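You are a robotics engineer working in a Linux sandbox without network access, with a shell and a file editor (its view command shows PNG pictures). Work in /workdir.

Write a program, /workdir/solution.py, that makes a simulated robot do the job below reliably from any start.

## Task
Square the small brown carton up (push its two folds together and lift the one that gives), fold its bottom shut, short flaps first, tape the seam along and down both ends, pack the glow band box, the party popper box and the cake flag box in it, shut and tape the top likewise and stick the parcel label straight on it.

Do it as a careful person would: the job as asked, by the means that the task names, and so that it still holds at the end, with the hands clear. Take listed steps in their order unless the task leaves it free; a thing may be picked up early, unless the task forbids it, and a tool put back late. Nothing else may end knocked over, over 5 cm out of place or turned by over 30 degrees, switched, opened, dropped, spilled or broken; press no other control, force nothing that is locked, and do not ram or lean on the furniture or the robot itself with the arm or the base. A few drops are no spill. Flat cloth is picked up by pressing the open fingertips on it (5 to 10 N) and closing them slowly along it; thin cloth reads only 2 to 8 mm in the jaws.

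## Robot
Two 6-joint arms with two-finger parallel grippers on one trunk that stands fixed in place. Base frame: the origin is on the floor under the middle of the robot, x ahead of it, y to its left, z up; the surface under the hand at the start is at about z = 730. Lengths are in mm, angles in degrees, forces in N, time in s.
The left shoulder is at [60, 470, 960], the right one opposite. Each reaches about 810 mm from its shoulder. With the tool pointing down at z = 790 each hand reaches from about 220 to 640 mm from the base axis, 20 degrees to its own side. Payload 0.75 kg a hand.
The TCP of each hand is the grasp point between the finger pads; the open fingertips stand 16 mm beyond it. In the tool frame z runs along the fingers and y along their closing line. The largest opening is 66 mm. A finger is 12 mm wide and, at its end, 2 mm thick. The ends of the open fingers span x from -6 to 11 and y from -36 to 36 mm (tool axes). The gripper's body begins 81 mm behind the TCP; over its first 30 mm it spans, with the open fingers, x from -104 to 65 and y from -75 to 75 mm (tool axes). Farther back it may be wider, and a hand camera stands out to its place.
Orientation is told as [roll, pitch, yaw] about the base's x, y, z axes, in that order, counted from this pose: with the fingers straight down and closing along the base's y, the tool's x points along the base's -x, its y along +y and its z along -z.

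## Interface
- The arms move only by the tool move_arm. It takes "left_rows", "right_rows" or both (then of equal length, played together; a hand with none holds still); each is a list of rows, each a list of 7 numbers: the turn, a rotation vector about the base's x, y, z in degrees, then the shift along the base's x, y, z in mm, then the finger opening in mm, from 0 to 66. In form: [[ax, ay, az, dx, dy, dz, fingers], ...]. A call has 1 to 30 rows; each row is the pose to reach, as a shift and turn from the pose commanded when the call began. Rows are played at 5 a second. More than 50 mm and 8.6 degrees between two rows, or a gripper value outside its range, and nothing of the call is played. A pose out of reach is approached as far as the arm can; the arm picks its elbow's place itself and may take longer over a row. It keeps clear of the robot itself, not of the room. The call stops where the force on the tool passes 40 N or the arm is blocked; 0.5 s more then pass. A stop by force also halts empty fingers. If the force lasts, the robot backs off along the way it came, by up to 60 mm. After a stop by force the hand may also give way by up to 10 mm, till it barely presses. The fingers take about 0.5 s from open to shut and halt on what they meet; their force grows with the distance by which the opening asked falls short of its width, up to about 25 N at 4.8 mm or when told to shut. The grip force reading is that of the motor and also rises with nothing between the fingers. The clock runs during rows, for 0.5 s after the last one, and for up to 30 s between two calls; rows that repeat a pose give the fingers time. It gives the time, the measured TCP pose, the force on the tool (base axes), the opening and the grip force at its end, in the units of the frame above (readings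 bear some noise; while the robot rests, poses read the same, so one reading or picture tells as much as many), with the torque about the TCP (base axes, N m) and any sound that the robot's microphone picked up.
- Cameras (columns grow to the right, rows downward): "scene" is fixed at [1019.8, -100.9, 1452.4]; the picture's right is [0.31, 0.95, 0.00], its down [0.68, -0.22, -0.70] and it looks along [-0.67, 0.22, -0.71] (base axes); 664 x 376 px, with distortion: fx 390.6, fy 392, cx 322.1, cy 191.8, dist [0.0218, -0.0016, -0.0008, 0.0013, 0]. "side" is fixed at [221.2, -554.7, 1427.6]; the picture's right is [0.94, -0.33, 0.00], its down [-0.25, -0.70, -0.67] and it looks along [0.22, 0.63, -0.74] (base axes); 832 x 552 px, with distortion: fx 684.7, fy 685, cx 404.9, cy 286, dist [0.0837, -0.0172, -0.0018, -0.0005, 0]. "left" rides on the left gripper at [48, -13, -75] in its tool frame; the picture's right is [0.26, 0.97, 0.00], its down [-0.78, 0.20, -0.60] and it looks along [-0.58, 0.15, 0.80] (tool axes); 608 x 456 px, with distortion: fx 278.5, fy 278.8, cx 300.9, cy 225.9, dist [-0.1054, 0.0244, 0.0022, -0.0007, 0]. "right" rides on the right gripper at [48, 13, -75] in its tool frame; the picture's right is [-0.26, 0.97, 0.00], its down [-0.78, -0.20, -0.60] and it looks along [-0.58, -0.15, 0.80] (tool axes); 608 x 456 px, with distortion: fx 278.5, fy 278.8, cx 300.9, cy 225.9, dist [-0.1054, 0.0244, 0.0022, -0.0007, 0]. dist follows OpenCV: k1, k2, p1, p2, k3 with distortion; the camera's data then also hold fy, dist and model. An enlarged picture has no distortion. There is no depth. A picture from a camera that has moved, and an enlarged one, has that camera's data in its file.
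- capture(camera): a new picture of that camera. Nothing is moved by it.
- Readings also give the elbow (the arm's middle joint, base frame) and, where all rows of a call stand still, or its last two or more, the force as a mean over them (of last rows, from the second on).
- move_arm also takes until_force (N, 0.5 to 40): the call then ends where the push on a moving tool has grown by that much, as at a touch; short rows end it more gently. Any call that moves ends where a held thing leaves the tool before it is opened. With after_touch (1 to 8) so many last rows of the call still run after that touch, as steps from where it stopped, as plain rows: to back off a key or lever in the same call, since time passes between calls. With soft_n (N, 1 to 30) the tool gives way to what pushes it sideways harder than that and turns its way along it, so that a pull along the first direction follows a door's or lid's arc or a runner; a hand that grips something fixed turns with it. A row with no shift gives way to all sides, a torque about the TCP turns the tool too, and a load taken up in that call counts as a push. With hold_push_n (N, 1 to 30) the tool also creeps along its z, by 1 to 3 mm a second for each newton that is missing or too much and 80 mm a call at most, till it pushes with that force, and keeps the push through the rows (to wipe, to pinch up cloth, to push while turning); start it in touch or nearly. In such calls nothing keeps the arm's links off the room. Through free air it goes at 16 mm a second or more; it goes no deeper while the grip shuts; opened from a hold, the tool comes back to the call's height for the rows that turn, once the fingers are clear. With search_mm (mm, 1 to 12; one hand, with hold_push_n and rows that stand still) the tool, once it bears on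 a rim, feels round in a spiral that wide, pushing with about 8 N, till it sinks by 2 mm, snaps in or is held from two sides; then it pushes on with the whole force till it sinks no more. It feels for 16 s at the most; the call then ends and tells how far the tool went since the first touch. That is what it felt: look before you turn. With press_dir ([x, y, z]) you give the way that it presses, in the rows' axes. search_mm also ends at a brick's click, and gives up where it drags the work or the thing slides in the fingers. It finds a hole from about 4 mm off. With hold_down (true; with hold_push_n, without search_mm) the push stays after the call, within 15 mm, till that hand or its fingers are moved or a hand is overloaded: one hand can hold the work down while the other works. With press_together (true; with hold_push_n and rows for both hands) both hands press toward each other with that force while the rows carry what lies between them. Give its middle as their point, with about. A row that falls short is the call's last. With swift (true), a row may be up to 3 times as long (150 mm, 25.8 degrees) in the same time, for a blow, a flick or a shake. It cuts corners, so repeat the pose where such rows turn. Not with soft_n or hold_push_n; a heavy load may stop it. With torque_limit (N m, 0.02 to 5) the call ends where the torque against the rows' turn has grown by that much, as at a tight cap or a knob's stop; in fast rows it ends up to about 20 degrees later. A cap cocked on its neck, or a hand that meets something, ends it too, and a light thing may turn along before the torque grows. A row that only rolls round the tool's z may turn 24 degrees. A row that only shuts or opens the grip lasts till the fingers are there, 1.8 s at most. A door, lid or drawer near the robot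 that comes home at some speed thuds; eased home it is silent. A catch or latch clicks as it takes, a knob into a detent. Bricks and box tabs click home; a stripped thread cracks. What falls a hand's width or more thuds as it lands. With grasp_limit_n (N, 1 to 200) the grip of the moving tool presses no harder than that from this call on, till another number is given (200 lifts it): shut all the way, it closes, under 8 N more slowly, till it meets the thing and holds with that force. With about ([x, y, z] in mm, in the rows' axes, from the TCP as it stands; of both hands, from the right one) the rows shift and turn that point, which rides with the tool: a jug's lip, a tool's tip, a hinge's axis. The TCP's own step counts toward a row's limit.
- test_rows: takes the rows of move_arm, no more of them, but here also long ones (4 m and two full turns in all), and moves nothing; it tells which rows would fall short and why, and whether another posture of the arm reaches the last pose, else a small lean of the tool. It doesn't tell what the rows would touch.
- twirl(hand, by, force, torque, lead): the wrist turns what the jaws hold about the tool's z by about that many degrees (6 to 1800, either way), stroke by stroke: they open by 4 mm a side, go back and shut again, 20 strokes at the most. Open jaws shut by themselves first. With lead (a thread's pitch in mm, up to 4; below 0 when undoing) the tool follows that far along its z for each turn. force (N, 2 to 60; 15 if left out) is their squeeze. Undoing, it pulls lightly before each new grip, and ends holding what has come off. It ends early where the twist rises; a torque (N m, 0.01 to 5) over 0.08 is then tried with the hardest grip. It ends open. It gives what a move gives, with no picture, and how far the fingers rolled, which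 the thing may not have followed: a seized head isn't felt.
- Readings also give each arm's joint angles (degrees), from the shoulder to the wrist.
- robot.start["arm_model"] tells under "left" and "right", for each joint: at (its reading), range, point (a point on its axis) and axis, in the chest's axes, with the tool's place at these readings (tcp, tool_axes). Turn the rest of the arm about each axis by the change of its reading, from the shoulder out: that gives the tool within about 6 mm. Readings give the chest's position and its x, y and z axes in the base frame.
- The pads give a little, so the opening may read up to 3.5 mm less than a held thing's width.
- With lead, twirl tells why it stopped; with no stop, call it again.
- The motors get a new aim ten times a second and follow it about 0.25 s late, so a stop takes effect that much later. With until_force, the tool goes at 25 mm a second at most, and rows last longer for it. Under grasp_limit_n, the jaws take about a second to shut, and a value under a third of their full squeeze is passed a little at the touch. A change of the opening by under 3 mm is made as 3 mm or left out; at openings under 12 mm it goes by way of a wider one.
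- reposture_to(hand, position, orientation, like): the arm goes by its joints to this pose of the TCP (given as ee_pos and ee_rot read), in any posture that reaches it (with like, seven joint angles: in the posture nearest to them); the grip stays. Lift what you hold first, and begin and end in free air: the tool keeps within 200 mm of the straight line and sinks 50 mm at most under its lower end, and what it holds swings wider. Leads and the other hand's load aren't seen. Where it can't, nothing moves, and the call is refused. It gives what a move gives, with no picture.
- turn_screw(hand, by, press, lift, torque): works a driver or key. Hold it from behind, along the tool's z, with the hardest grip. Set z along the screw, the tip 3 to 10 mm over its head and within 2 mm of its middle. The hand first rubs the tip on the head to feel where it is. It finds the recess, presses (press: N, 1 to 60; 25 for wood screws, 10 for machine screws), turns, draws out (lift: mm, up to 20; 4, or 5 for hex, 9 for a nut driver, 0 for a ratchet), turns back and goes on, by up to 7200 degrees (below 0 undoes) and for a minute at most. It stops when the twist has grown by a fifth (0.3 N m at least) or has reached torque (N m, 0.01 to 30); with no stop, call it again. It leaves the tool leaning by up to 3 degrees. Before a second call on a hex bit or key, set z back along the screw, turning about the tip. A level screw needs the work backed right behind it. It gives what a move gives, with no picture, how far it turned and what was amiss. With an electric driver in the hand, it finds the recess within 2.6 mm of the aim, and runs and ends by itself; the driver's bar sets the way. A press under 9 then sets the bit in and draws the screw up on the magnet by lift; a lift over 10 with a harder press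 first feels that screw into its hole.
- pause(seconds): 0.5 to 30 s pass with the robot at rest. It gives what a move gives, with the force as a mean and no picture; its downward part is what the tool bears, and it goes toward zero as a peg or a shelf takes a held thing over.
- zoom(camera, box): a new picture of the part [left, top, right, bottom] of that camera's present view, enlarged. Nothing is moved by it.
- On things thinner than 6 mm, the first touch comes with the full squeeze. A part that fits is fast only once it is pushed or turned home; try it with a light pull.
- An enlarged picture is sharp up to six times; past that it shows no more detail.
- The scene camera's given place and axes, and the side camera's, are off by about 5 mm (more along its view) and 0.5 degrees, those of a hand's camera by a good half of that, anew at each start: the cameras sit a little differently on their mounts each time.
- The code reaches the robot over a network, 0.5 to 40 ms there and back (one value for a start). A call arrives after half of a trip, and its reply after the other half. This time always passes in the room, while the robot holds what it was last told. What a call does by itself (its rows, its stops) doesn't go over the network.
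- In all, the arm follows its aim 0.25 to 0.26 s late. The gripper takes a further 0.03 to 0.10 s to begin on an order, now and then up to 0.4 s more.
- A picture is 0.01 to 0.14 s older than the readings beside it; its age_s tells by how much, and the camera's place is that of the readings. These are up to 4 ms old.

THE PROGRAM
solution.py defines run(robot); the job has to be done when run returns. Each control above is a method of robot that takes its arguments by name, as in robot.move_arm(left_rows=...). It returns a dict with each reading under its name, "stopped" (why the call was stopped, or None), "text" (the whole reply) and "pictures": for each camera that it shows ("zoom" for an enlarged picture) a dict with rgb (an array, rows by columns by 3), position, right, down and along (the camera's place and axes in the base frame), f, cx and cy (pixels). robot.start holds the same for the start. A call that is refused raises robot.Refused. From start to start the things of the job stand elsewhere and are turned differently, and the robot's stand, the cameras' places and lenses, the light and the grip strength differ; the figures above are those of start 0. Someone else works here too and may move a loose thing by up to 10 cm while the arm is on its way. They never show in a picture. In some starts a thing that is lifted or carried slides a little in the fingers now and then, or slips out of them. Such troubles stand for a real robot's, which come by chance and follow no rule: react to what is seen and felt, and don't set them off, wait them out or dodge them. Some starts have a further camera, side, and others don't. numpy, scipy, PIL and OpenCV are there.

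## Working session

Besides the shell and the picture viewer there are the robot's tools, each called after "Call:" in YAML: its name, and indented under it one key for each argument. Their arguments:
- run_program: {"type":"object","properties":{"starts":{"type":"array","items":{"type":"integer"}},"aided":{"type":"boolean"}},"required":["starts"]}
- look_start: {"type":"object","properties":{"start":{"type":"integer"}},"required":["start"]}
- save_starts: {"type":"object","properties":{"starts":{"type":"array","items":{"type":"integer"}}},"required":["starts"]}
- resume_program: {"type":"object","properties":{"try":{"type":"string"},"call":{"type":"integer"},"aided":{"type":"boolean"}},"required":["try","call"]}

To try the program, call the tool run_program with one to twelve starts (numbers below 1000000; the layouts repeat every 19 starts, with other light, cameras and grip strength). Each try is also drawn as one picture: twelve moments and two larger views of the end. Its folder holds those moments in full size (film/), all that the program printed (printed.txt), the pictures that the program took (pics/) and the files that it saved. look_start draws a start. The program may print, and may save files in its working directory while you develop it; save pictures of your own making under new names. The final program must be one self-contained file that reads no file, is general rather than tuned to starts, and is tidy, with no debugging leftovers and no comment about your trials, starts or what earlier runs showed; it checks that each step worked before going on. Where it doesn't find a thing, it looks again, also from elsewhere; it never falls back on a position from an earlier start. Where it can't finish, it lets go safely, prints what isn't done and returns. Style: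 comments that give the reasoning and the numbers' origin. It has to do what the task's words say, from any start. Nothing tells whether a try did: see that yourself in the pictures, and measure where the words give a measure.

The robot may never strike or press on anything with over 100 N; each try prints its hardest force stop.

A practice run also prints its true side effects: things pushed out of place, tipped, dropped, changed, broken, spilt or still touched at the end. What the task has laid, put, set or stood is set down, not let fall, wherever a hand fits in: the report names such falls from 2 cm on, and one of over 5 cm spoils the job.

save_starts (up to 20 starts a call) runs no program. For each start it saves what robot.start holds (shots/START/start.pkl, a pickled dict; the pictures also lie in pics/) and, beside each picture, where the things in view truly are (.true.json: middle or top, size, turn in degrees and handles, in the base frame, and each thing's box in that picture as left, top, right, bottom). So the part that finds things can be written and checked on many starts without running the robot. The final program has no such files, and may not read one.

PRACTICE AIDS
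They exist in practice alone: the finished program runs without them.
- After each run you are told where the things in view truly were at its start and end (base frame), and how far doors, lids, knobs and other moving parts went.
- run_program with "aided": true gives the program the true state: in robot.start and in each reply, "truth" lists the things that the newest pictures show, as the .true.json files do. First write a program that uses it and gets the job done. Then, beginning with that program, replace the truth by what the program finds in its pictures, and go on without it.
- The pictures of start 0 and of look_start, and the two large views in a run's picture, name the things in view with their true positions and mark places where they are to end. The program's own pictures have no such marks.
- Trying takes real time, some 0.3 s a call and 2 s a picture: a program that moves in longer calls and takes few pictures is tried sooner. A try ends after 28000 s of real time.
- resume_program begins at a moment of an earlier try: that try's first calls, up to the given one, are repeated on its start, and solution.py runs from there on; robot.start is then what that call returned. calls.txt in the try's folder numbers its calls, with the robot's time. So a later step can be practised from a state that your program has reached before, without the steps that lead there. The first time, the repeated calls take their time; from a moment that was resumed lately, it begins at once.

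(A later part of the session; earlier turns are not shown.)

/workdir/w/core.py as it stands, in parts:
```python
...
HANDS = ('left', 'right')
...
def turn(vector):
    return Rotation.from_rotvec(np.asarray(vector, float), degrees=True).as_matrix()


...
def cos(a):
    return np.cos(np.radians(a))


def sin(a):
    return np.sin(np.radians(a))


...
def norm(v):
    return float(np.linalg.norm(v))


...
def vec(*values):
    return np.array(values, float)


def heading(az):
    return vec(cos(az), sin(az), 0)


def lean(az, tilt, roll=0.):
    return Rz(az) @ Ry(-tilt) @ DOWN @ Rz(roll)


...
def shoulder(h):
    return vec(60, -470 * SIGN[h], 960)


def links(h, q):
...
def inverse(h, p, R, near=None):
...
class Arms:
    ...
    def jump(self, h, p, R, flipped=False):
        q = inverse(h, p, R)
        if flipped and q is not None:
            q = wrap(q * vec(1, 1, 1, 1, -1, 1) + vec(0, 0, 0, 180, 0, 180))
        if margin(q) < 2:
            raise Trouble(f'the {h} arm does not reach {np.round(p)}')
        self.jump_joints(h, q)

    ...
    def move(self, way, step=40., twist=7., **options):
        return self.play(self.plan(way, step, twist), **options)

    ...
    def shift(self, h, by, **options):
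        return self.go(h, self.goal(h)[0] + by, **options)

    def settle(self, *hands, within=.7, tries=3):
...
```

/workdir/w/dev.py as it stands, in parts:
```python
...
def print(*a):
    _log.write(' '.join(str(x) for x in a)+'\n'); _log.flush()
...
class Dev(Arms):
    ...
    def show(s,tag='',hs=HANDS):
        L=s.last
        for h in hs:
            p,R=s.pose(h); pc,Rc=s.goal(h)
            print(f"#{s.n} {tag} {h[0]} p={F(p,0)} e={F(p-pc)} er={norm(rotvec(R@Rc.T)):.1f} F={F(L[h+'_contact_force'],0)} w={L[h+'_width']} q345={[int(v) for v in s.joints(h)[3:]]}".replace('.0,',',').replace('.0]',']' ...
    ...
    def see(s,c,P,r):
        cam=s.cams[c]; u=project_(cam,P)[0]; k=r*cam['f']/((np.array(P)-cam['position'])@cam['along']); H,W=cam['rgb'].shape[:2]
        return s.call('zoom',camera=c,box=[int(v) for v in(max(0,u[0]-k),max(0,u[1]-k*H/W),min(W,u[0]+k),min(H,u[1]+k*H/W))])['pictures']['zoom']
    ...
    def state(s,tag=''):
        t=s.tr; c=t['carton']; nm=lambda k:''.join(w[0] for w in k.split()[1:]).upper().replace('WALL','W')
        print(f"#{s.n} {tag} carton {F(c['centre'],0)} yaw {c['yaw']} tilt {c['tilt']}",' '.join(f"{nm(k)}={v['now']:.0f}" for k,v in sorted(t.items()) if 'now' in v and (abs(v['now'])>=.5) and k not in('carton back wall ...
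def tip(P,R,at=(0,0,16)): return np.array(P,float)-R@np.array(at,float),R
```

```bash
cd /workdir/w; cat core.py; cat dev.py
```

```text
import numpy as np, cv2
from scipy.spatial.transform import Rotation
from scipy.optimize import least_squares

HANDS = ('left', 'right')
X, Y, Z = np.eye(3)
DOWN = np.diag([-1., 1, -1])
TABLE = 730.


class Trouble(Exception):
    """A step that did not work and cannot be mended."""


def turn(vector):
    return Rotation.from_rotvec(np.asarray(vector, float), degrees=True).as_matrix()


def rotvec(R):
    return Rotation.from_matrix(R).as_rotvec(degrees=True)


def Rx(a):
    c, s = cos(a), sin(a)
    return np.array([[1, 0, 0], [0, c, -s], [0, s, c]])


def Ry(a):
    c, s = cos(a), sin(a)
    return np.array([[c, 0, s], [0, 1, 0], [-s, 0, c]])


def Rz(a):
    c, s = cos(a), sin(a)
    return np.array([[c, -s, 0], [s, c, 0], [0, 0, 1]])


def cos(a):
    return np.cos(np.radians(a))


def sin(a):
    return np.sin(np.radians(a))


def atan2(y, x):
    return np.degrees(np.arctan2(y, x))


def wrap(a, period=360.):
    return (a + period / 2) % period - period / 2


def norm(v):
    return float(np.linalg.norm(v))


def unit(v):
    return np.asarray(v, float) / norm(v)


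def vec(*values):
    return np.array(values, float)


def heading(az):
    return vec(cos(az), sin(az), 0)


def lean(az, tilt, roll=0.):
    return Rz(az) @ Ry(-tilt) @ DOWN @ Rz(roll)


def tool(z, y):
    z = unit(z)
    y = unit(y - z * (z @ y))
    return np.column_stack([np.cross(y, z), y, z])


SIGN = {'left': -1, 'right': 1}
LIMITS = np.array([[-175, 175], [-104, 70], [2, 178], [-175, 175], [-105, 126], [-175, 175]], float)
STIFFNESS = np.array([3.6, 7., 5.5, 1.3, 2., 1.])
UPPER, KINK, FORE, HAND = np.hypot(60, 300), atan2(60, 300), 300., 199.7


def shoulder(h):
    return vec(60, -470 * SIGN[h], 960)


def links(h, q):
    s = SIGN[h]
    upper = Rz(s * q[0]) @ Ry(q[1])
    fore = upper @ Ry(q[2])
    elbow = shoulder(h) + upper @ vec(60, 0, 300)
    wrist = elbow + FORE * fore[:, 2]
    R = fore @ Rz(s * q[3]) @ Ry(q[4]) @ Rz(s * q[5])
    return elbow, wrist, wrist + HAND * R[:, 2], R


def forward(h, q):
    return links(h, q)[2:]


def inverse(h, p, R, near=None):
    s = SIGN[h]
    w = p - HAND * R[:, 2] - shoulder(h)
    c = (w @ w - UPPER ** 2 - FORE ** 2) / (2 * UPPER * FORE)
    if abs(c) > 1:
        return None
    bend, waist = np.degrees(np.arccos(c)), atan2(w[1], w[0])
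    rise = atan2(np.hypot(w[0], w[1]), w[2]) - atan2(FORE * sin(bend), UPPER + FORE * c)
    M = (Rz(waist) @ Ry(rise + bend)).T @ R
    q = vec(s * waist, rise - KINK, bend + KINK, s * atan2(M[1, 2], M[0, 2]),
            np.degrees(np.arccos(np.clip(M[2, 2], -1, 1))), s * atan2(M[2, 1], -M[2, 0]))
    if near is None:
        return q
    options = [q, q * vec(1, 1, 1, 1, -1, 1) + vec(0, 0, 0, 180, 0, 180)]
    options = [near + wrap(o - near) for o in options]
    return min(options, key=lambda o: np.abs(o - near).sum())


def wrench(force, at=(0, 0, 0)):
    return np.r_[force, np.cross(at, force) / 1000]


def give(h, q, push):
    if not np.any(push):
        return np.zeros(6)
    p, R = forward(h, q)
    moved = [forward(h, q + step) for step in np.eye(6) * .01]
    levers = np.array([np.r_[(p1 - p) / 1000, np.radians(rotvec(R1 @ R.T))] for p1, R1 in moved]) / np.radians(.01)
    return levers @ push / STIFFNESS


def margin(q):
    return -180. if q is None else float(min((q - LIMITS[:, 0]).min(), (LIMITS[:, 1] - q).min()))


class Arms:
    def __init__(self, robot):
        self.robot, self.last = robot, robot.start
        self.offset = {h: np.zeros(6) for h in HANDS}
        self.grip = {h: self.last[h + '_width'] for h in HANDS}
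        self.aim, self.push, self.sent, self.sense, self.trim = {}, {}, {}, {}, {}
        for h in HANDS:
            self.adopt(h)

    def call(self, name, **arguments):
        self.last = getattr(self.robot, name)(**arguments)
        return self.last

    def reading(self, h):
        coarse = np.delete(np.array(self.last[h + '_joint angles'], float), 2)
        R = Rotation.from_euler('xyz', self.last[h + '_ee_rot'], degrees=True).as_matrix() @ DOWN
        fine = inverse(h, np.array(self.last[h + '_ee_pos'], float), R, coarse)
        return coarse if fine is None or np.abs(fine - coarse).max() > .5 else fine

    def joints(self, h):
        return self.reading(h) + self.offset[h]

    def pose(self, h):
        return forward(h, self.joints(h))

    def goal(self, h):
        return forward(h, self.aim[h])

    def error(self, h):
        return self.pose(h)[0] - self.goal(h)[0]

    def width(self, h):
        return self.last[h + '_width']

    def adopt(self, h):
        self.aim[h], self.sent[h] = self.joints(h), self.reading(h)
        self.sense[h], self.trim[h], self.push[h] = np.zeros(6), np.zeros(6), np.zeros(6)

    def lag(self, h, q, sense):
        out = np.hypot(*(links(h, q)[1] - shoulder(h))[:2])
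        middle = vec(0, .11 + .0023 * out, .385, 0, .075, 0)
        band = vec(.205, .62 + .00077 * out, .505, .3, .295, .3)
        return middle - sense * band + self.trim[h]

    def jump(self, h, p, R, flipped=False):
        q = inverse(h, p, R)
        if flipped and q is not None:
            q = wrap(q * vec(1, 1, 1, 1, -1, 1) + vec(0, 0, 0, 180, 0, 180))
        if margin(q) < 2:
            raise Trouble(f'the {h} arm does not reach {np.round(p)}')
        self.jump_joints(h, q)

    def jump_joints(self, h, q):
        sense, self.trim[h] = np.sign(q - self.aim[h]), np.zeros(6)
        sent = q - self.offset[h] - self.lag(h, q, sense)
        p, R = forward(h, sent)
        self.call('reposture_to', hand=h, position=p.tolist(), like=np.insert(sent, 2, 0).tolist(),
                  orientation=Rotation.from_matrix(R @ DOWN).as_euler('xyz', degrees=True).tolist())
        self.aim[h], self.sent[h], self.sense[h] = q, sent, sense

    def plan(self, way, step, twist):
        hands = [h for h in HANDS if any(h in stop for stop in way)]
        now = {h: (*self.goal(h), self.grip[h], self.push[h]) for h in hands}
        q, rows = dict(self.aim), []
        for stop in way:
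            to = {h: [a if b is None else b for a, b in zip(now[h], (*stop.get(h, ()), *[None] * 4))] for h in hands}
            for h in hands:
                to[h][3] = to[h][3] if len(to[h][3]) == 6 else wrench(to[h][3])
            spin = {h: rotvec(to[h][1] @ now[h][1].T) for h in hands}
            count = int(max(max(norm(to[h][0] - now[h][0]) / step, norm(spin[h]) / twist, norm(to[h][3] - now[h][3]) / 4) for h in hands) - 1e-6) + 1
            for t in np.arange(1, count + 1) / count:
                for h in hands:
                    p = now[h][0] + t * (to[h][0] - now[h][0])
                    q[h] = inverse(h, p, turn(t * spin[h]) @ now[h][1], q[h])
                    if q[h] is None or margin(q[h] - self.offset[h]) < 1:
                        raise Trouble(f'the {h} arm does not reach {np.round(p)} {q[h]}')
                rows.append({h: (q[h], *(now[h][k] + t * (to[h][k] - now[h][k]) for k in (2, 3))) for h in hands})
            now = to
        return rows

    def play(self, rows, **options):
        hands = list(rows[0])
        sent, sense, steps = dict(self.sent), dict(self.sense), []
        wish = {h: self.aim[h] + give(h, self.aim[h], self.push[h]) for h in hands}
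        for row in rows:
            before = dict(sent)
            for h, (q, _, push) in row.items():
                q = q + give(h, q, push)
                sense[h] = np.clip(sense[h] + (q - wish[h]) / .05, -1, 1)
                wish[h], sent[h] = q, q - self.offset[h] - self.lag(h, q, sense[h])
            ends = [(forward(h, before[h]), forward(h, sent[h])) for h in hands]
            parts = int(max(max(norm(b[0] - a[0]) / 49, norm(rotvec(b[1] @ a[1].T)) / 8.4) for a, b in ends)) + 1
            for t in np.arange(1, parts + 1) / parts:
                steps.append({h: (before[h] + t * (sent[h] - before[h]), sense[h], *row[h]) for h in hands})
        for first in range(0, len(steps), 30):
            batch, arguments = steps[first:first + 30], {}
            for h in hands:
                p0, R0 = forward(h, self.sent[h])
                poses = [(*forward(h, s[h][0]), s[h][3]) for s in batch]
                arguments[h + '_rows'] = [np.r_[rotvec(R @ R0.T), p - p0, g].tolist() for p, R, g in poses]
                self.sent[h], self.sense[h], self.aim[h], self.grip[h], self.push[h] = batch[-1][h]
            if self.call('move_arm', **arguments, **options)['stopped']:
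                for h in HANDS:
                    self.adopt(h)
                return False
        return True

    def move(self, way, step=40., twist=7., **options):
        return self.play(self.plan(way, step, twist), **options)

    def go(self, h, p=None, R=None, g=None, push=None, **options):
        return self.move([{h: (p, R, g, push)}], **options)

    def shift(self, h, by, **options):
        return self.go(h, self.goal(h)[0] + by, **options)

    def settle(self, *hands, within=.7, tries=3):
        for _ in range(tries):
            off = [h for h in hands if norm(self.error(h)) > within]
            if not off:
                break
            back, there = {}, {}
            for h in off:
                miss = self.aim[h] - self.joints(h)
                side = np.where(self.sense[h] < 0, -1., 1.)
                again = (miss * side < -.03) | (np.abs(self.sense[h]) < 1)
                self.trim[h] = self.trim[h] - np.clip(miss, -.6, .6)
                back[h] = (self.aim[h] - .4 * side * again, self.grip[h], self.push[h])
                there[h] = (self.aim[h], self.grip[h], self.push[h])
            self.play([back, back, there])
import pickle, os, sys, json, copy, time
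_log=open('log.txt','w') if os.getcwd().startswith('/workdir/runs') else sys.stdout
def print(*a):
    _log.write(' '.join(str(x) for x in a)+'\n'); _log.flush()
def F(v,n=1): return np.round(np.asarray(v,float),n).tolist()
CAL0={'right':dict(off=np.array([0.33,0.25,-0.48,-2.8,0.79,-1.61]),dt=np.array([.75,-.17,-1.75]),dr=np.array([-.12,.15,0])),
      'left':dict(off=np.array([-.36,-.09,-.24,1.88,-1.42,-.19]),dt=np.array([2.26,-1.6,-2.97]),dr=np.array([-.07,.25,0]))}
def project_(cam,P):
    P=np.atleast_2d(P)-np.array(cam['position']); z=P@np.array(cam['along']); x=P@np.array(cam['right'])/z; y=P@np.array(cam['down'])/z
    if 'dist' in cam:
        k1,k2,p1,p2,k3=cam['dist']; r=x*x+y*y; d=1+k1*r+k2*r*r+k3*r**3
        x,y=x*d+2*p1*x*y+p2*(r+2*x*x),y*d+p1*(r+2*y*y)+2*p2*x*y
    return np.column_stack([cam['f']*x+cam['cx'],cam.get('fy',cam['f'])*y+cam['cy']])
class Dev(Arms):
    def __init__(s,robot,resume=None,cal=CAL0):
        s.n=0; s.tr={}; s.hist={}; s.reads={}; s.mem={}; s.cams=dict(robot.start['pictures'])
        super().__init__(robot)
        if cal:
            s.offset={h:cal[h]['off'] for h in HANDS}
            for h in HANDS: s.adopt(h)
        if resume:
            d=pickle.load(open(f'/workdir/runs/{resume[0]}/state.pkl','rb')); s.n=resume[1]; s.cams=d['cams']
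            s.__dict__.update(copy.deepcopy(d['hist'][s.n])); s.hist={k:v for k,v in d['hist'].items() if k<=s.n}
            s.push={h:np.r_[v,np.zeros(6-len(v))] for h,v in s.push.items()}
        s.note(robot.start)
    def note(s,r):
        for t in r.get('truth',[]): s.tr[t['name'].replace('small brown ','')]=t
    def save(s):
        s.hist[s.n]=copy.deepcopy({k:getattr(s,k) for k in('aim','push','sent','sense','trim','grip','offset','mem','tr')})
        s.reads[s.n]={h:(s.joints(h),s.last[h+'_contact_force']) for h in HANDS}; pickle.dump(dict(hist=s.hist,cams=s.cams,reads=s.reads),open('state.pkl','wb'))
    def call(s,name,**a):
        r=getattr(s.robot,name)(**a); s.n+=1; s.note(r)
        if name not in('capture','zoom'):
            s.last=r
            if r['stopped']: print(f'#{s.n} STOPPED',r['stopped'])
            for l in r['text'].split('\n'):
                if 'ound' in l or 'hear' in l: print(f'#{s.n} SOUND',l[:200])
        s.save(); return r
    def jump_joints(s,h,q): super().jump_joints(h,q); s.save()
    def play(s,rows,**k): r=super().play(rows,**k); s.save(); return r
    def show(s,tag='',hs=HANDS):
        L=s.last
        for h in hs:
            p,R=s.pose(h); pc,Rc=s.goal(h)
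            print(f"#{s.n} {tag} {h[0]} p={F(p,0)} e={F(p-pc)} er={norm(rotvec(R@Rc.T)):.1f} F={F(L[h+'_contact_force'],0)} w={L[h+'_width']} q345={[int(v) for v in s.joints(h)[3:]]}".replace('.0,',',').replace('.0]',']').replace(', ',','))
    def cap(s,c): return s.call('capture',camera=c)['pictures'][c]
    def see(s,c,P,r):
        cam=s.cams[c]; u=project_(cam,P)[0]; k=r*cam['f']/((np.array(P)-cam['position'])@cam['along']); H,W=cam['rgb'].shape[:2]
        return s.call('zoom',camera=c,box=[int(v) for v in(max(0,u[0]-k),max(0,u[1]-k*H/W),min(W,u[0]+k),min(H,u[1]+k*H/W))])['pictures']['zoom']
    def wait(s,t): s.call('pause',seconds=t)
    def state(s,tag=''):
        t=s.tr; c=t['carton']; nm=lambda k:''.join(w[0] for w in k.split()[1:]).upper().replace('WALL','W')
        print(f"#{s.n} {tag} carton {F(c['centre'],0)} yaw {c['yaw']} tilt {c['tilt']}",' '.join(f"{nm(k)}={v['now']:.0f}" for k,v in sorted(t.items()) if 'now' in v and (abs(v['now'])>=.5) and k not in('carton back wall',)))
def tip(P,R,at=(0,0,16)): return np.array(P,float)-R@np.array(at,float),R
```

```bash
cd /workdir/w; cat gl.py; echo ------; cat fl.py; echo ------; cat rl.py; echo -----; cat mk.sh last.sh
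```

```text
ROLLER=vec(141.5,-50.5,0)
def inhand(beta=48,o=(53,-13,39)):
    c,s=cos(beta),sin(beta); return vec(*o),np.array([[c,0,s],[0,-1,0],[s,0,-c]]).T
def gunR(az,al):
    d=heading(az); x=-(cos(al)*d+sin(al)*Z); y=-sin(al)*d+cos(al)*Z
    return np.column_stack([x,y,np.cross(x,y)])
def guntool(P,az,al,ih):
    o,Q=ih; R=gunR(az,al)@Q.T; return np.array(P,float)-R@(o+Q@ROLLER),R
def roller(b,ih):
    o,Q=ih; p,R=b.pose('right'); return p+R@(o+Q@ROLLER)
def gunstate(b,tag=''):
    t=b.tr['red tape gun']; p,R=b.pose('right'); d=R.T@(np.array(t['centre'])-t['handles'][0])
    print(f'#{b.n}',tag,'gun c',F(R.T@(t['centre']-p)),'h',F(R.T@(t['handles'][0]-p)),'beta',F(atan2(d[2],d[0])),'yw',F(atan2(-d[1],np.hypot(d[0],d[2]))),'yaw',t['yaw'],'tilt',t['tilt'],'w',b.width('right'))
def take_gun(b,G,yaw):
    h='right'; A=Rz(yaw); P=G+A@vec(-56,-18,-5); R=A@DOWN@Rz(-179.9)
    b.jump(h,P+150*Z,A@DOWN@Rz(-90)); b.go(h,None,R,twist=8); b.go(h,P+35*Z,g=50); b.go(h,P,step=10); b.settle(h)
    b.go(h,g=0); b.go(h); b.show('shut',[h])
    N=G+A@vec(150,-18,-29)
    b.move([{h:(N+A@Ry(a)@A.T@(P-N)+10*Z,)} for a in(10,20,30,40,55,70)],step=12); b.shift(h,vec(-40,0,50))
    b.cap('right'); gunstate(b,'lifted')
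def gunat(P,az,al,ih,f=(0,0,0)):
    p,R=guntool(P,az,al,ih); o,Q=ih
    return {'right':(p,R,0,wrench(np.array(f,float),P-p)+wrench(3.5*Z,R@(o+Q@vec(35,-5,0))))}
def pry(b):
    t_=b.tr['red tape gun']; p,R=b.pose('right'); d=R.T@(np.array(t_['centre'])-t_['handles'][0]); return f"yw {atan2(-d[1],np.hypot(d[0],d[2]))-10.3:.1f} beta {atan2(d[2],d[0]):.1f} w {b.width('right')} c {F(R.T@(t_['centre']-p),0)}"
def carton(b):
    t=b.tr['carton']; az=t['yaw']%180; v=heading(az-90); c=vec(*t['centre']); return c+76.7*v*(1 if abs(wrap(t['yaw']-az))>90 else -1),az
------
def fold_short(b,c,az,st):
    u=heading(az); v=heading(az-90); H=c[2]+46.2
    def at(a,r,out=0,up=0,l=15):
        W={}
        for h,s in SIDE.items():
            R=tool(-s*sin(l)*u-cos(l)*Z,u)      # D405 on the far side
            P=vec(c[0],c[1],H)+s*u*(111.7+out-r*sin(a)+1.75*cos(a))+Z*(up+r*cos(a)+1.75*sin(a))
            W[h]=(*tip(P,R,(0,-s*35,16)),66)
        return W
    for h in HANDS: b.jump(h,*at(0,55,25,70)[h][:2])
    b.move([at(0,55,25,70),at(0,55,15)]); b.settle(*HANDS)
    for A in((0,15,30),(45,60),(75,90),(105,120),(135,)):
        b.move([at(a,np.interp(a,[0,60],[55,38]),l=np.interp(a,[60,135],[15,22])) for a in A],step=8); st(A[-1])
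    b.move([at(a,38,l=20) for a in(120,100,80,60)]+[at(30,70,20,60)],step=15); st('off')
def swivel(b,c0,az0,c1,az1,st,h='right'):
    def at(k,up,g):
        az=az0+k*(az1-az0); c=c0+k*(c1-c0); v=heading(az-90)
        u=heading(az); return {h:(c-76.7*v-45*u+(126-24+up)*Z,tool(sin(25)*u-cos(25)*Z,-v),g)}
    b.jump(h,*at(0,80,50)[h][:2]); b.move([at(0,50,50),at(0,0,50)],step=20); b.move([at(0,0,0)]); b.move([at(0,0,0)]); st('grip')
    b.move([at(k,3,0) for k in np.linspace(0,1,9)],step=15,twist=4); b.move([at(1,-1,0)]); b.settle(h); b.move([at(1,-1,40)]); b.move([at(1,60,40)]); st('turned')
def fold_long(b,c,az,st):
    v=heading(az-90); H=c[2]+50.3
    def at(a,r,out=0,up=0,f=0):
        W={}; l=np.interp(a,[30,80],[24,28])
        for h,s in SIDE.items():
            R=tool(-s*sin(l)*v-cos(l)*Z,v); n=s*v*cos(a)+Z*sin(a)
            P=vec(c[0],c[1],H)+s*v*(76.7+out-r*sin(a))+Z*(up+r*cos(a))+1.75*n
            W[h]=(*tip(P,R,(0,-s*35,16)),66,-f*n)
        return W
    for h in HANDS: b.jump(h,*at(0,55,25,50)[h][:2])
    b.move([at(0,55,25,50),at(0,55,15)]); b.settle(*HANDS)
    for A in((0,10,20),(30,),(45,60),(75,90)):
        b.move([at(a,np.interp(a,[0,60],[55,48]),f=np.interp(a,[0,40,90],[2,7,14])) for a in A],step=6); st(A[-1])
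        if b.last['stopped']: return
    b.move([at(90,48,f=22)]); st('press')
    b.move([at(a,48) for a in(80,60,40)]+[at(20,70,30,30)],step=15); st('off')
------
SIDE={'left':1,'right':-1}
def roll(b,c0,az0,c1,az1,off,th=10,f=14,top=915,st=None):
    """c0,c1: wall middles at start/end; off: clamp offset (x,z) at start"""
    def at(c,az,rho,gap,f=0,up=0):
        u=heading(az); M=Rz(az-90)@Ry(rho); out={}
        for h,s in SIDE.items():
            R=M@Ry(-45)@lean(-90*s,90-th)
            out[h]=(*tip(c+M@vec(off[0],s*(113.7+gap),off[1])+up*Z,R,(-4,0,16)),50,-s*f*u)
        return out
    up=lambda c:vec(c[0],c[1],top)
    for h in HANDS: b.jump(h,*at(c0,az0,0,50,0,130)[h][:2],flipped=True)
    b.move([at(c0,az0,0,25,0,60),at(c0,az0,0,15)]); b.settle(*HANDS); b.move([at(c0,az0,0,0,f)],step=4); st('clamp')
    b.move([at(up(c0),az0,0,0,f)],step=20); st('up')
    b.move([at(up(c0+(c1-c0)*k),az0+(az1-az0)*k,90*k,0,f) for k in np.linspace(0,1,15)[1:]],step=20); st('rolled')
    b.move([at(c1+15*Z,az1,90,0,f)],step=20); b.move([at(c1-2*Z,az1,90,0,f)],step=4); st('down')
    b.move([at(c1-2*Z,az1,90,0,0),at(c1,az1,90,15)],step=5); b.move([at(c1,az1,90,45,0,40),at(c1,az1,90,50,0,150)]); st('off')
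-----
#!/bin/sh
cd /workdir; cat w/core.py w/dev.py $(for f in "$@"; do echo w/$f.py; done) > solution.py; python3 -c "import ast;ast.parse(open('solution.py').read())"
[ -n "$NODRY" ] || python3 w/dry.py ${START:-0}
#!/bin/bash
# usage: w/last.sh [cols] [width] [pattern] : montage of the newest run's pictures
d=$(ls -d runs/*/ | sort | tail -1); python3 w/mont.py w/m1.png ${1:-3} ${2:-600} $(ls $d/pics/*.png | grep -v '/000_' | grep -E "${3:-.}"); echo $d; ls $d/pics/*.png | grep -v '/000_' | grep -E "${3:-.}" | xargs -n1 basename | tr '\n' ' '
```

```bash
cd /workdir/w; for f in e11 e13 e15 e19 e20 e26 e30; do echo "---- $f"; cat $f.py; done; echo; cat dry.py; cat col.py
```

```text
---- e11
def drag(b,C0,az0,C1,az1):
    def at(k,z):
        az=az0+k*(az1-az0); u=heading(az); C=C0+k*(C1-C0)
        return {'left':(*tip(C+60*u+(9+z)*Z,lean(az+180,0)),50),'right':(*tip(C-190*u+(13+z)*Z,lean(az,0)),50)}
    for h in HANDS: b.jump(h,*at(0,100)[h][:2])
    b.move([at(0,20)]); b.move([at(0,-8)],step=10); b.show('press')
    b.move([at(k,-8) for k in(.25,.5,.75,1)],step=10); b.show('dragged'); b.move([at(1,50)]); b.cap('scene'); b.state()
def run(robot):
    b=Dev(robot); drag(b,vec(415,80,730),69,vec(390,105,730),90)
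    t=b.tr['carton']; az=t['yaw']+180; u=heading(az); B0=vec(*t['centre'][:2],730)+110*u; T=(-5,0,16)
    def st(t): b.see('scene',vec(400,0,800),300); b.state(t); b.show(t)
    def at(a,sq,lift=0,back=0):
        B=B0+np.interp(a,[15,70],[0,-100])*u
        ll=np.interp(a,[35,100],[20,62]); lr=np.interp(a,[20,80],[16,55])
        C=B-220*u+150*(-cos(a)*u+sin(a)*Z)+3.5*Z-3.5*sin(a)*u
        d=np.interp(a,[15,45,90],[4,22,45]); f=min(107-lr,max(a,1))if 107-lr<a else 107-lr
        C=C+d*(cos(f)*u-sin(f)*Z)
        return {'left':(*tip(B+(5+lift+np.interp(a,[35,100],[0,12]))*Z+(3.5*sin(a)-sq*.55)*u,lean(az+180,ll),T),50),'right':(*tip(C+lift*Z+(sq*.45-back)*u,lean(az,lr),T),50)}
    b.move([at(2,-24,45)]); b.move([at(2,-24,15)]); b.move([at(2,-24,1),at(2,0)],step=5); st('touch')
    b.move([at(2,30)],step=4); st('sq')
    for a,s in((7,30),(9,36),(14,34),(20,25)): b.move([at(a,s)],step=4); st(a)
    if b.tr['carton right wall']['now']<10: return
    b.move([at(a,s) for a,s in((25,15),(30,10),(35,6),(40,4),(45,2))],step=8); st(45)
    b.move([at(a,0) for a in(50,55,60,65,70)],step=8); st(70)
    b.move([at(a,0) for a in(75,80,85,90)],step=8); st(90)
    for k in(15,30,45): b.move([at(90,0,0,k)],step=8); b.wait(2); st(f'back{k}')
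---- e13
def run(robot):
    b=Dev(robot,resume=('019_start0',7)); T=(-5,0,16); ll,lr,zr=20,22,7.3
    t=b.tr['carton']; az=t['yaw']+180; u=heading(az); B0=vec(*t['centre'][:2],730)+110*u; dz={h:0 for h in HANDS}
    def st(t): b.see('scene',vec(400,0,800),300); b.state(t); b.show(t)
    def at(a,gap,f=0,zl=0,zr=zr,back=0):
        B=B0+np.interp(a,[15,75],[0,-100])*u; l=np.interp(a,[45,100],[ll,60]); w=-cos(a)*u+sin(a)*Z
        C=B-220*u+150*w+(zr-5.2)*Z; d=min(a,45)
        return {'left':(*tip(B+(gap+3.5*sin(a))*u+(12*sin(l)+zl+dz['left'])*Z,lean(az+180,l),T),50,-f*cos(d)*u),'right':(*tip(C-(gap+back)*u+dz['right']*Z,lean(az,lr),T),50,f*(cos(d)*u-sin(d)*Z))}
    b.move([at(2,12,0,26,30)]); b.move([at(2,12,0,-3,12*sin(lr)-3)],step=8)
    dz={h:b.error(h)[2]-3 for h in HANDS}; print('dz',F(list(dz.values())))
    b.move([at(2,16,0,4,zr+4),at(2,7,0,.3)],step=5); b.settle(*HANDS)
    b.move([at(2,-2,3,.3)],step=3); b.show('touch')
    b.move([at(2,-2,16,.3),at(7,-2,20,.3)],step=3); st(6)
    b.move([at(a,-2,f,.3) for a,f in((10,20),(15,20),(20,19))],step=5); st(20)
    if b.tr['carton right wall']['now']<10: return
    b.move([at(a,-2,f,1) for a,f in((25,18),(30,17),(35,15),(40,13),(45,12))],step=8); st(45)
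    b.move([at(a,-2,10,1) for a in(50,55,60,65,70)],step=8); st(70)
    b.move([at(a,-2,8,1) for a in(75,80,85,90)],step=8); st(90)
    for a in(80,70,60): b.move([{'right':(at(90,-2,0,1)['right'][0]+150*(-cos(a)*u+(sin(a)-1)*Z),None,None,0*u)}],step=8); b.wait(2); st(f'back{a}')
---- e15
def run(robot):
    b=Dev(robot,resume=('022_start0',24)); u=heading(88); p,R=b.goal('right'); T=vec(-5,0,16); P=p+R@T-150*Z
    def at(a,f,th,l=22,up=0): return {'right':(*tip(P+150*(-cos(a)*u+sin(a)*Z)+up*Z,lean(88,l),T),None,f*(sin(th)*u-cos(th)*Z))}
    def st(t): b.see('scene',vec(400,60,800),200); b.state(t); b.show(t,['right'])
    b.move([at(95,10,30),at(104,20,5)],step=8); st(104)
    L=b.goal('left')[0]; b.go('left',L+15*u+10*Z,push=0*u,step=8); b.go('left',L+130*u+130*Z); st('left gone')
    for a,f in((108,20),(112,19),(118,17),(126,14),(134,12),(140,10)):
        b.move([at(a,f,0,22-(a-104)*.5)],step=5); st(a)
        if b.tr['carton right wall']['now']<95: return
    b.move([at(a,f,0,l) for a,f,l in((130,7,9),(120,6,14),(110,5,18),(100,3,20),(92,1,22))],step=8); st(92)
    b.move([at(85,0,0,up=15)],step=8); st('off'); b.wait(20); st('wait')
---- e19
def run(robot):
    b=Dev(robot,resume=('032_start0',84)); c=vec(396,27,856); az=92; u=heading(az); v=heading(az-90); H=c[2]+46.2
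    def st(t): b.cap('scene'); b.state(t)
    def at(a,r,out=0,up=0,l=15,f=0,g=66,w=0):
        W={}
        for h,s in SIDE.items():
            R=turn(-w*u)@tool(-s*sin(l)*u-cos(l)*Z,u); n=s*u*cos(a)+Z*sin(a)
            P=vec(c[0],c[1],H)+s*u*(111.7+out-r*sin(a))+Z*(up+r*cos(a))+1.75*n-15*v
            W[h]=(*tip(P,R,(0,-s*(g/2+(2 if a<140 else 0)),16)),g,-f*n)
        return W
    down=lambda:b.move([at(60,38),at(90,38,f=5),at(110,38,l=18,f=6),at(125,38,l=22,f=7)],step=12)
    up=lambda:b.move([at(110,38,l=18,f=3),at(90,38),at(70,38),at(50,45,0,10)],step=12)
    b.move([at(50,45,0,10)])
    for k in range(3): down(); st('down'); up(); st('up')
    down(); st('down'); b.wait(30); b.wait(30); st('held'); up(); st('up'); b.wait(20); st('later')
    down()
    for a in(135,145,155,165,175):
        b.move([at(a,34,l=np.interp(a,[125,175],[20,8]),f=9,w=8)],step=5); st(a); b.show(a)
    b.see('scene',vec(400,20,920),300)
    b.move([at(a,34,l=15,f=3,w=8) for a in(150,130)],step=12); up(); st('up')
---- e20
def run(robot):
    b=Dev(robot,resume=('036_start0',153)); c=vec(377,0,856); az=153; u=heading(az); v=heading(az-90)
    def st(t): b.cap('scene'); b.state(t); b.show(t)
    print(b.tr['red tape gun'])
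    take_gun(b,vec(454,-370,768),-5)
    R=lean(az+180,22); at=lambda up,f=0:{'left':(*tip(c+85*u+(52+up)*Z,R,(7,0,16)),66,-f*Z)}
    b.jump('left',*at(110)['left'][:2]); b.move([at(60)]); b.settle('left'); b.move([at(25,6),at(0,14),at(0,20)],step=6); st('held')
    ih=inhand(); W=c-(113.7+12)*u
    b.go('right',vec(420,-250,1060),lean(30,0,-90),twist=8); b.go('right',None,lean(45,42,0)); 
    b.go("right",*guntool(W-35*u-70*v+0*Z,az,90,ih)); b.go("right",*guntool(W-15*u+0*Z,az,95,ih)); b.settle('right'); st('near'); gunstate(b)
    print(b.tr['red tape gun']); b.see('scene',W+40*Z,150); b.see('side',W+40*Z,200)
---- e26
def run(robot):
    b=Dev(robot,resume=('037_start0',171)); c=vec(376,1,856); az=153; u=heading(az); v=heading(az-90)
    b.ih=ih=inhand(48.5,(48,-12.5,44)); T=c+58*Z
    def st(t,P=None):
        b.see('scene',T,170); r=roller(b,ih)-c; b.state()
        print(f'#{b.n}',t,'roller',F([r@u,r@v,r[2]]),'F',F(b.last['right_contact_force'],0),'Mv',F(b.last['right_moment']@v,2),pry(b))
    at=lambda P,al,f=(0,0,0):gunat(P,az,al,ih,f)
    b.go('right',vec(420,-250,1060),lean(30,0,-90),twist=8); b.go('right',None,lean(45,42,0)); 
    b.move([at(T-90*u-70*v+25*Z,85),at(T-90*u+15*Z,85)],step=25); b.settle('right')
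    b.move([at(T-90*u,85,-6*Z)],step=3); st('down')
    b.move([at(T-20*u,85,-6*Z)],step=5); st('-20')
    b.move([{'left':(b.goal('left')[0]+60*Z,None,66,np.zeros(3))}],step=10); b.shift('left',vec(0,250,0)); st('left off')
    for s,al in((0,60),(20,45),(40,30),(60,20),(80,10)):
        d=np.interp(al,[10,85],[12,0])
        b.move([at(T+(s-20)*u-d*Z,al,-4*Z)],step=10,twist=4); b.move([at(T+s*u-d*Z,al,-4*Z)],step=4); st(f'{s} al {al}')
    b.move([at(T+80*u+30*Z,20)],step=5); st('up')
---- e30
def run(robot):
    b=Dev(robot,resume=('043_start0',193)); c=vec(375,2,856); az=153; u=heading(az); v=heading(az-90)
    b.ih=ih=inhand(48.5,(48,-12.5,41)); T=c+64*Z; E=c+113.7*u+52*Z
    def st(t,P=None):
        b.see('scene',T+60*u+30*Z,130); r=roller(b,ih)-c; t_=b.tr['carton']
        print(f'#{b.n}',t,'roller',F([r@u,r@v,r[2]]),'Mv',F(b.last['right_moment']@v,2),pry(b),t_['centre'])
    at=lambda P,al,f=(0,0,0):gunat(P,az,al,ih,f)
    for z in(30,50,70,90,120):
        b.move([at(T+45*u+z*Z,30)],step=5); st(f'up {z}')
    b.move([at(T+45*u+5*Z,60)],step=10); b.move([at(T+35*u,70,-8*Z)],step=3);  b.move([at(T+60*u,70,-8*Z)],step=3); st('again')
    for al in(100,115,130):
        b.move([at(T+75*u+12*Z,al)],step=4,twist=3); st(f'al {al}')

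"""kinematic dry run of solution.py: python3 w/dry.py [start]"""
import sys,pickle,os,json,glob,numpy as np,traceback
os.chdir('/tmp'); src=open('/workdir/solution.py').read(); G={}; exec(compile(src,'solution.py','exec'),G)
exec(open('/workdir/w/col.py').read(),G)
from scipy.spatial.transform import Rotation as Ro
n=int(sys.argv[1]) if len(sys.argv)>1 else 0
sys.path.insert(0,'/workdir/w'); import lay
class R:
    class Refused(Exception): pass
    def __init__(s):
        s.start=pickle.load(open(f'/workdir/shots/{n}/start.pkl','rb')); s.start['truth']=[dict(t) for t in lay.things(n).values()]
        s.q={h:np.delete(np.array(s.start[h+'_joint angles'],float),2) for h in G['HANDS']}; s.w={h:66 for h in s.q}; s.calls=0; s.sing={}
    def rep(s):
        r=dict(s.start,stopped=None,text='',truth=[]); s.calls+=1
        for h,q in s.q.items():
            if s.b is not None: q=s.b.aim[h]-s.b.offset[h]
            p,T=G['forward'](h,q); r.update({h+'_ee_pos':p,h+'_ee_rot':Ro.from_matrix(T@G['DOWN']).as_euler('xyz',degrees=True),h+'_joint angles':np.insert(q,2,0),h+'_width':round(s.b.grip[h],1)})
        return r
    def move_arm(s,**k): return s.rep()
    pause=move_arm
    def reposture_to(s,hand,like,**k): s.b.aim[hand]=np.delete(like,2)+s.b.offset[hand]; return s.rep()
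    def capture(s,camera): return s.rep()
    def zoom(s,camera,box): r=s.rep(); r['pictures']={'zoom':s.start['pictures'][camera]}; return r
r=R(); A=G['Arms']; init=A.__init__; play=A.play; quiet=len(sys.argv)<3
def i2(self,*a,**k): r.b=self; init(self,*a,**k)
def p2(self,rows,**k):
    for h in rows[0]:
        Q=np.array([x[h][0] for x in rows]); m=np.abs(Q[:,4]).min(); mg=min(G['margin'](q) for q in Q)
        d=max(G['norm'](G['links'](h,q)[1]-G['shoulder'](h)) for q in Q)
        if m<18 or mg<5 or d>572: print(f'  call {getattr(self,"n",0)+1} {h}: |q4| {m:.0f} margin {mg:.0f} dist {d:.0f}',np.round(Q[-1]))
    worst={}
    for x in rows:
        Bs={h:G['balls'](h,x[h][0] if h in x else self.aim[h],x[h][1] if h in x else self.grip[h],getattr(self,'ih',None) if h=='right' else None) for h in G['HANDS']}
        D={'hands':G['apart'](Bs['left'],Bs['right'])}
        for h in x:
            D[h+'-plate']=G['off_box'](Bs[h],np.array([40,0,800.]),0,np.array([150,620,33.]))
            D[h+'-pole']=G['off_box'](Bs[h],np.array([-235,0,1200.]),0,np.array([35,35,400.]))
        for n_,d in D.items(): worst[n_]=min(worst.get(n_,1e9),d)
    bad={n_:round(d) for n_,d in worst.items() if d<12}
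    if bad: print(f'  call {getattr(self,"n",0)+1} close',bad)
    return play(self,rows,**k)
A.__init__=i2; A.play=p2
if quiet: G['print']=lambda *a:None
try: G['run'](r); print('dry ok',r.calls)
except Exception: print(''.join(traceback.format_exc().splitlines(True)[-9:]))
def grid(xs,ys,zs,r): return [(x,y,z,r) for x in xs for y in ys for z in zs]
def hand_balls(g):
    B=grid((-13,13),np.linspace(-61,61,7),(-84,),16)+grid((-66,-88),(-7,7),(-101,-119),16)+grid((60,),(-10,10),(-95,),12)+grid((38,),(0,),(-95,),14)+grid((-40,),(0,),(-115,),14)+grid((0,),(0,),(-120,-150,-180,-200),36)
    for s in(-1,1):
        for z,w,t in((12,4,3),(0,7,4),(-15,10,6),(-32,13,9),(-52,17,10)): B+=grid((1-w,1+w),(s*(g/2+t),),(z,),t)
    return np.array(B,float)
GUN=np.array([(x,-19,0,15) for x in range(-140,-20,20)]+[(38+36*cos(a),4+36*sin(a),z,18) for a in range(0,360,30) for z in(-10,10)]+[(143,-58,z,12) for z in(-17,0,17)]+[(110,-40,-20,12),(80,-35,-20,12)],float)
def balls(h,q,g,ih=None):
    e,w,p,R=links(h,q); B=hand_balls(g)
    if ih is not None: B=np.vstack([B,np.c_[ih[0]+GUN[:,:3]@ih[1].T,GUN[:,3]]])
    A=np.c_[p+B[:,:3]@R.T,B[:,3]]
    return np.vstack([A,[(*(e+t*(w-e)),36) for t in np.linspace(0,1,9)]])
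def apart(A,B): return float((np.linalg.norm(A[:,None,:3]-B[None,:,:3],axis=2)-A[:,None,3]-B[None,:,3]).min())
def off_box(A,c,yaw,half):
    d=np.abs((A[:,:3]-c)@Rz(yaw))-half
    return float((np.linalg.norm(np.maximum(d,0),axis=1)+np.minimum(d.max(1),0)-A[:,3]).min())
```

View /workdir/start0/pics/000_scene.png

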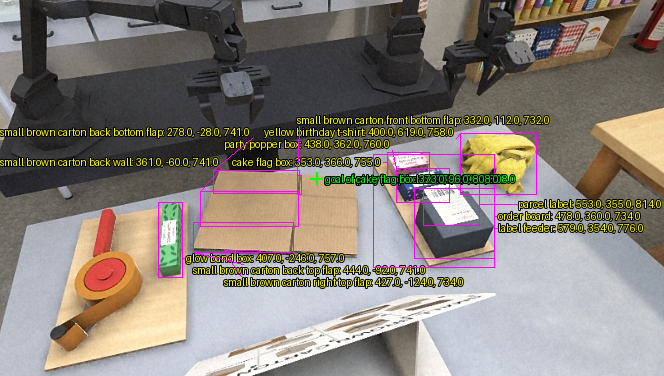

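View /workdir/start0/pics/000_side.png

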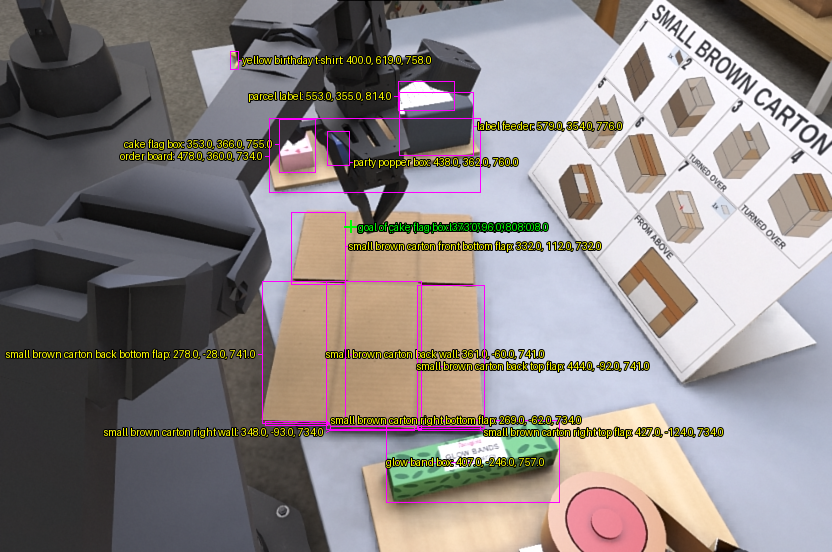

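```bash
cd /workdir
cat > w/sh.py <<'E'
SIDE={'left':1,'right':-1}
def shut(b,c,az,st):
    u=heading(az); v=heading(az-90); H=vec(c[0],c[1],c[2]+50.3)
    def hand(h,lam,th):
        s=SIDE[h]; w=-s*v      # outward across this hand's long flap
        R=turn(np.cross(w,Z)*th)@lean(az+90+90*s,lam); return s,w,R,np.sign(R[:,1]@w)
    def short(h,a,r,sa,out=0,up=0,f=0,lam=48,th=0):
        s,w,R,o=hand(h,lam,th); n=s*u*cos(a)+Z*sin(a)
        P=H-4.1*Z+s*u*(111.7+out-r*sin(a))+Z*(up+r*cos(a))+1.75*n+w*(76.7-sa)
        return {h:(*tip(P,R,(np.interp(a,[30,55],[-4,7]),-o*34,16)),66,-f*n)}
    def long(h,a,r,th,lam,f=0,g=66,out=0,ut=82):
        s,w,R,o=hand(h,lam,th); n=w*cos(a)+Z*sin(a)
        P=H+s*u*ut+w*(76.7-r*sin(a))+Z*r*cos(a)+(1.75+out)*n
        return {h:(*tip(P,R,(7,o*g/2,16)),g,-f*n)}
    both=lambda *a,**k:{**short('left',*a,**k),**short('right',*a,**k)}
    for h in HANDS: b.jump(h,*short(h,0,50,40,50,60)[h][:2])
    b.move([both(0,50,40,30)]); b.settle(*HANDS)
    b.move([both(a,np.interp(a,[0,80],[50,31]),np.interp(a,[20,100],[40,56]),f=np.interp(a,[0,105],[0,7])) for a in(0,15,30,45,60,75,90,105)],step=8); st('short')
    for A in((5,10,20),(30,40)):
        W=[]
        for a in A:
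            x=short('right',105,31,(64.2-8*sin(a))/cos(a),th=a,f=7)['right']; W.append({'right':(*x[:3],x[3]-np.interp(a,[0,40],[1,5])*(v*cos(a)+Z*sin(a)))})
        b.move(W,step=6,twist=4); st(f'far {A[-1]}')
    b.move([long('right',a,45,np.interp(a,[40,90],[38,-6]),np.interp(a,[55,90],[48,35]),np.interp(a,[40,90],[7,14])) for a in(50,60,70,80,90)],step=6,twist=4); st('far 90')
    b.move([long('right',90,45,-3,35,14,g) for g in(50,34,18,4)],step=6); st('jaws')
    b.move([short('left',80,31,50,up=20),long('left',0,48,0,30,out=8)],step=10)
    b.move([long('left',a,np.interp(a,[0,90],[48,43]),0,np.interp(a,[0,90],[30,22]),np.interp(a,[0,40,90],[1,6,14])) for a in range(0,91,10)],step=6); st('near 90')
    b.move([{'left':(*tip(H+82*u+1.7*Z,lean(az+180,22),(7,0,16)),66,-20*Z)}],step=6)
    b.move([long('right',90,45,0,35,0,4,out=20)],step=8); b.shift('right',-100*u+100*Z); st('held')
E
cat > w/e31.py <<'E'
def run(robot):
    b=Dev(robot,resume=('031_start0',66)); c=vec(397,25,856); az=92
    def st(t): b.see('scene',c+70*Z,260); b.state(t); b.show(t)
    shut(b,c,az,st)
E
w/mk.sh sh e31
```

```text
    b.move(W,step=6,twist=4); st(f'far {A[-1]}')
    ~~~~~~^^^^^^^^^^^^^^^^^^
  File "solution.py", line 247, in move
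    return self.play(self.plan(way, step, twist), **options)
                     ~~~~~~~~~^^^^^^^^^^^^^^^^^^
  File "solution.py", line 214, in plan
    raise Trouble(f'the {h} arm does not reach {np.round(p)} {q[h]}')
Trouble: the right arm does not reach [416. -63. 930.] [  42.94118507   17.60382353  113.07213821  116.67221824   18.22809131
 -176.35217642]
```

```bash
cd /workdir; cat > /tmp/t1.py <<'E'
exec(open('/workdir/w/core.py').read())
for cx in(360,400):
 for f in(1,-1):
  for lam in(30,48,60,70):
    out=[]
    for th in(0,20,40):
        v=X; w=f*v; R=turn(np.cross(w,Z)*th)@lean(90,lam)
        P=vec(cx,-80,900)+w*(76.7-64)+w*33*cos(th)+Z*33*sin(th)-16*R[:,2]
        q=inverse('right',P,R); out.append(f"{np.round(q[3:]).astype(int)} d{norm(links('right',q)[1]-shoulder('right')):.0f}" if q is not None else 'x')
    print(cx,'far' if f>0 else 'near',lam,*out)
E
python3 /tmp/t1.py
```

```text
360 far 30 [ 31  50 -68] d464 [ 18  27 -64] d417 [-55   9   3] d371
360 far 48 [  63   44 -100] d424 [  78   27 -126] d383 [130  19 172] d344
360 far 60 [  84   49 -121] d404 [  99   39 -150] d372 [124  37 171] d340
360 far 70 [  97   56 -135] d393 [ 107   52 -161] d370 [121  51 171] d346
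360 near 30 [ 31  40 -63] d400 [ 40  62 -62] d445 [ 48  82 -57] d486
360 near 48 [  73   35 -105] d353 [ 65  54 -86] d392 [ 66  70 -72] d429
360 near 60 [  97   43 -132] d329 [  85   54 -105] d361 [ 81  67 -86] d391
360 near 70 [ 110   54 -147] d316 [ 100   59 -120] d339 [ 94  67 -98] d362
400 far 30 [ 30  54 -68] d494 [ 21  31 -69] d445 [-31   8 -25] d396
400 far 48 [ 59  48 -97] d457 [  72   31 -121] d415 [ 116   20 -177] d373
400 far 60 [  79   51 -117] d439 [  93   41 -144] d405 [116  38 178] d372
400 far 70 [  92   58 -130] d429 [ 102   53 -155] d405 [115  51 176] d380
400 near 30 [ 31  44 -66] d427 [ 39  67 -62] d475 [ 47  87 -55] d518
400 near 48 [  68   39 -103] d383 [ 62  58 -84] d424 [ 63  74 -70] d462
400 near 60 [  91   45 -128] d361 [  80   57 -102] d394 [ 77  70 -82] d426
400 near 70 [ 104   55 -142] d349 [  95   61 -116] d373 [ 90  69 -93] d397
```

```bash
cd /workdir; sed -i 's/s=SIDE\[h\]; w=-s\*v /s=SIDE[h]; w=s*v /; s/\*(v\*cos(a)+Z\*sin(a)))})/*(-v*cos(a)+Z*sin(a)))})/' w/sh.py; w/mk.sh sh e31
```

```text
dry ok 20
```

Call:
resume_program:
  try: "031_start0"
  call: 66
  aided: true

```text
start 0: the program ran to its end; ended at 129 s after 23 calls; force stops 0; side effects: ship carton left is still touched; picture: runs/048_start0/film.png
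truly, at the start (base frame, mm): small brown carton middle [415.0, 80.0, 732.0], turned -111.0 degrees; glow band box middle [407.0, -246.0, 757.0], turned -5.0 degrees; small brown carton inside top [373.0, 96.0, 808.0], turned -111.0 degrees; party popper box middle [438.0, 362.0, 760.0], turned -93.0 degrees; cake flag box middle [353.0, 366.0, 755.0], turned -93.0 degrees; parcel label middle [553.0, 355.0, 814.0], turned -93.0 degrees; small brown carton back wall middle [361.0, -60.0, 741.0], turned to 178.0 degrees (shut 90.0, open 0.0); small brown carton right wall middle [348.0, -93.0, 734.0], turned to 2.0 degrees (shut 90.0, open 0.0); small brown carton back bottom flap middle [278.0, -28.0, 741.0], turned to 0.0 degrees (shut 90.0, open 0.0); small brown carton back top flap middle [444.0, -92.0, 741.0], turned to 0.0 degrees (shut 90.0, open 0.0); small brown carton right bottom flap middle [269.0, -62.0, 734.0], turned to -0.0 degrees (shut 90.0, open 0.0); small brown carton right top flap middle [427.0, -124.0, 734.0], turned to -0.0 degrees (shut 90.0, open 0.0); order board middle [478.0, 360.0, 734.0], turned -93.0 degrees; label feeder middle [579.0, 354.0, 776.0], turned -93.0 degrees; yellow birthday t-shirt middle [400.0, 619.0, 758.0], its own corners (two of the hem, then the upper outer ends) [[337.0, 637.0, 732.0], [366.0, 550.0, 732.0], [396.0, 523.0, 731.0], [356.0, 701.0, 731.0]], the middle of its top edge [500.0, 598.0, 732.0], 20% lying open; small brown carton front bottom flap middle [332.0, 112.0, 732.0], turned to 0.0 degrees (shut 90.0, open 0.0)
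truly, at the end (base frame, mm): small brown carton middle [287.0, 21.0, 856.0], turned -41.0 degrees; glow band box middle [407.0, -246.0, 757.0], turned -5.0 degrees; small brown carton inside top [337.0, 79.0, 901.0], turned -41.0 degrees; party popper box middle [438.0, 362.0, 760.0], turned -93.0 degrees; cake flag box middle [353.0, 366.0, 755.0], turned -93.0 degrees; parcel label middle [553.0, 355.0, 814.0], turned -93.0 degrees; small brown carton back bottom flap middle [439.0, 32.0, 945.0], turned to 0.0 degrees (shut 90.0, open 0.0); small brown carton left bottom flap middle [280.0, 100.0, 941.0], turned to 1.3 degrees (shut 90.0, open 0.0); small brown carton back wall middle [439.0, 32.0, 856.0], turned to 136.0 degrees (shut 90.0, open 0.0); small brown carton left wall middle [280.0, 101.0, 856.0], turned to 44.0 degrees (shut 90.0, open 0.0); small brown carton front bottom flap middle [287.0, 22.0, 945.0], turned to 0.2 degrees (shut 90.0, open 0.0); small brown carton right bottom flap middle [446.0, -46.0, 941.0], turned to 1.4 degrees (shut 90.0, open 0.0); small brown carton back top flap middle [439.0, 33.0, 768.0], turned to -0.9 degrees (shut 90.0, open 0.0); small brown carton left top flap middle [280.0, 101.0, 772.0], turned to -0.0 degrees (shut 90.0, open 0.0); small brown carton right wall middle [446.0, -47.0, 856.0], turned to 44.0 degrees (shut 90.0, open 0.0); small brown carton front top flap middle [287.0, 22.0, 768.0], turned to 1.1 degrees (shut 90.0, open 0.0)
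truly, parts that move: small brown carton back wall turns from 90 (shut) to 0 (open) degrees: 178 at the start, 45 to 178 on the way, 136 at the end; small brown carton right wall turns from 90 (shut) to 0 (open) degrees: 2 at the start, 2 to 135 on the way, 44 at the end; small brown carton back bottom flap turns from 90 (shut) to 0 (open) degrees: 0 at the start, 0 to 0 on the way, 0 at the end; small brown carton back top flap turns from 90 (shut) to 0 (open) degrees: 0 at the start, -0.9 to 2 on the way, -0.9 at the end; small brown carton right bottom flap turns from 90 (shut) to 0 (open) degrees: -0 at the start, -0 to 1.4 on the way, 1.4 at the end; small brown carton right top flap turns from 90 (shut) to 0 (open) degrees: -0 at the start, -0 to -0 on the way, -0 at the end; small brown carton front bottom flap turns from 90 (shut) to 0 (open) degrees: 0 at the start, 0 to 0.2 on the way, 0.2 at the end; small brown carton left wall turns from 90 (shut) to 0 (open) degrees: 2 at the start, 2 to 135 on the way, 44 at the end
```

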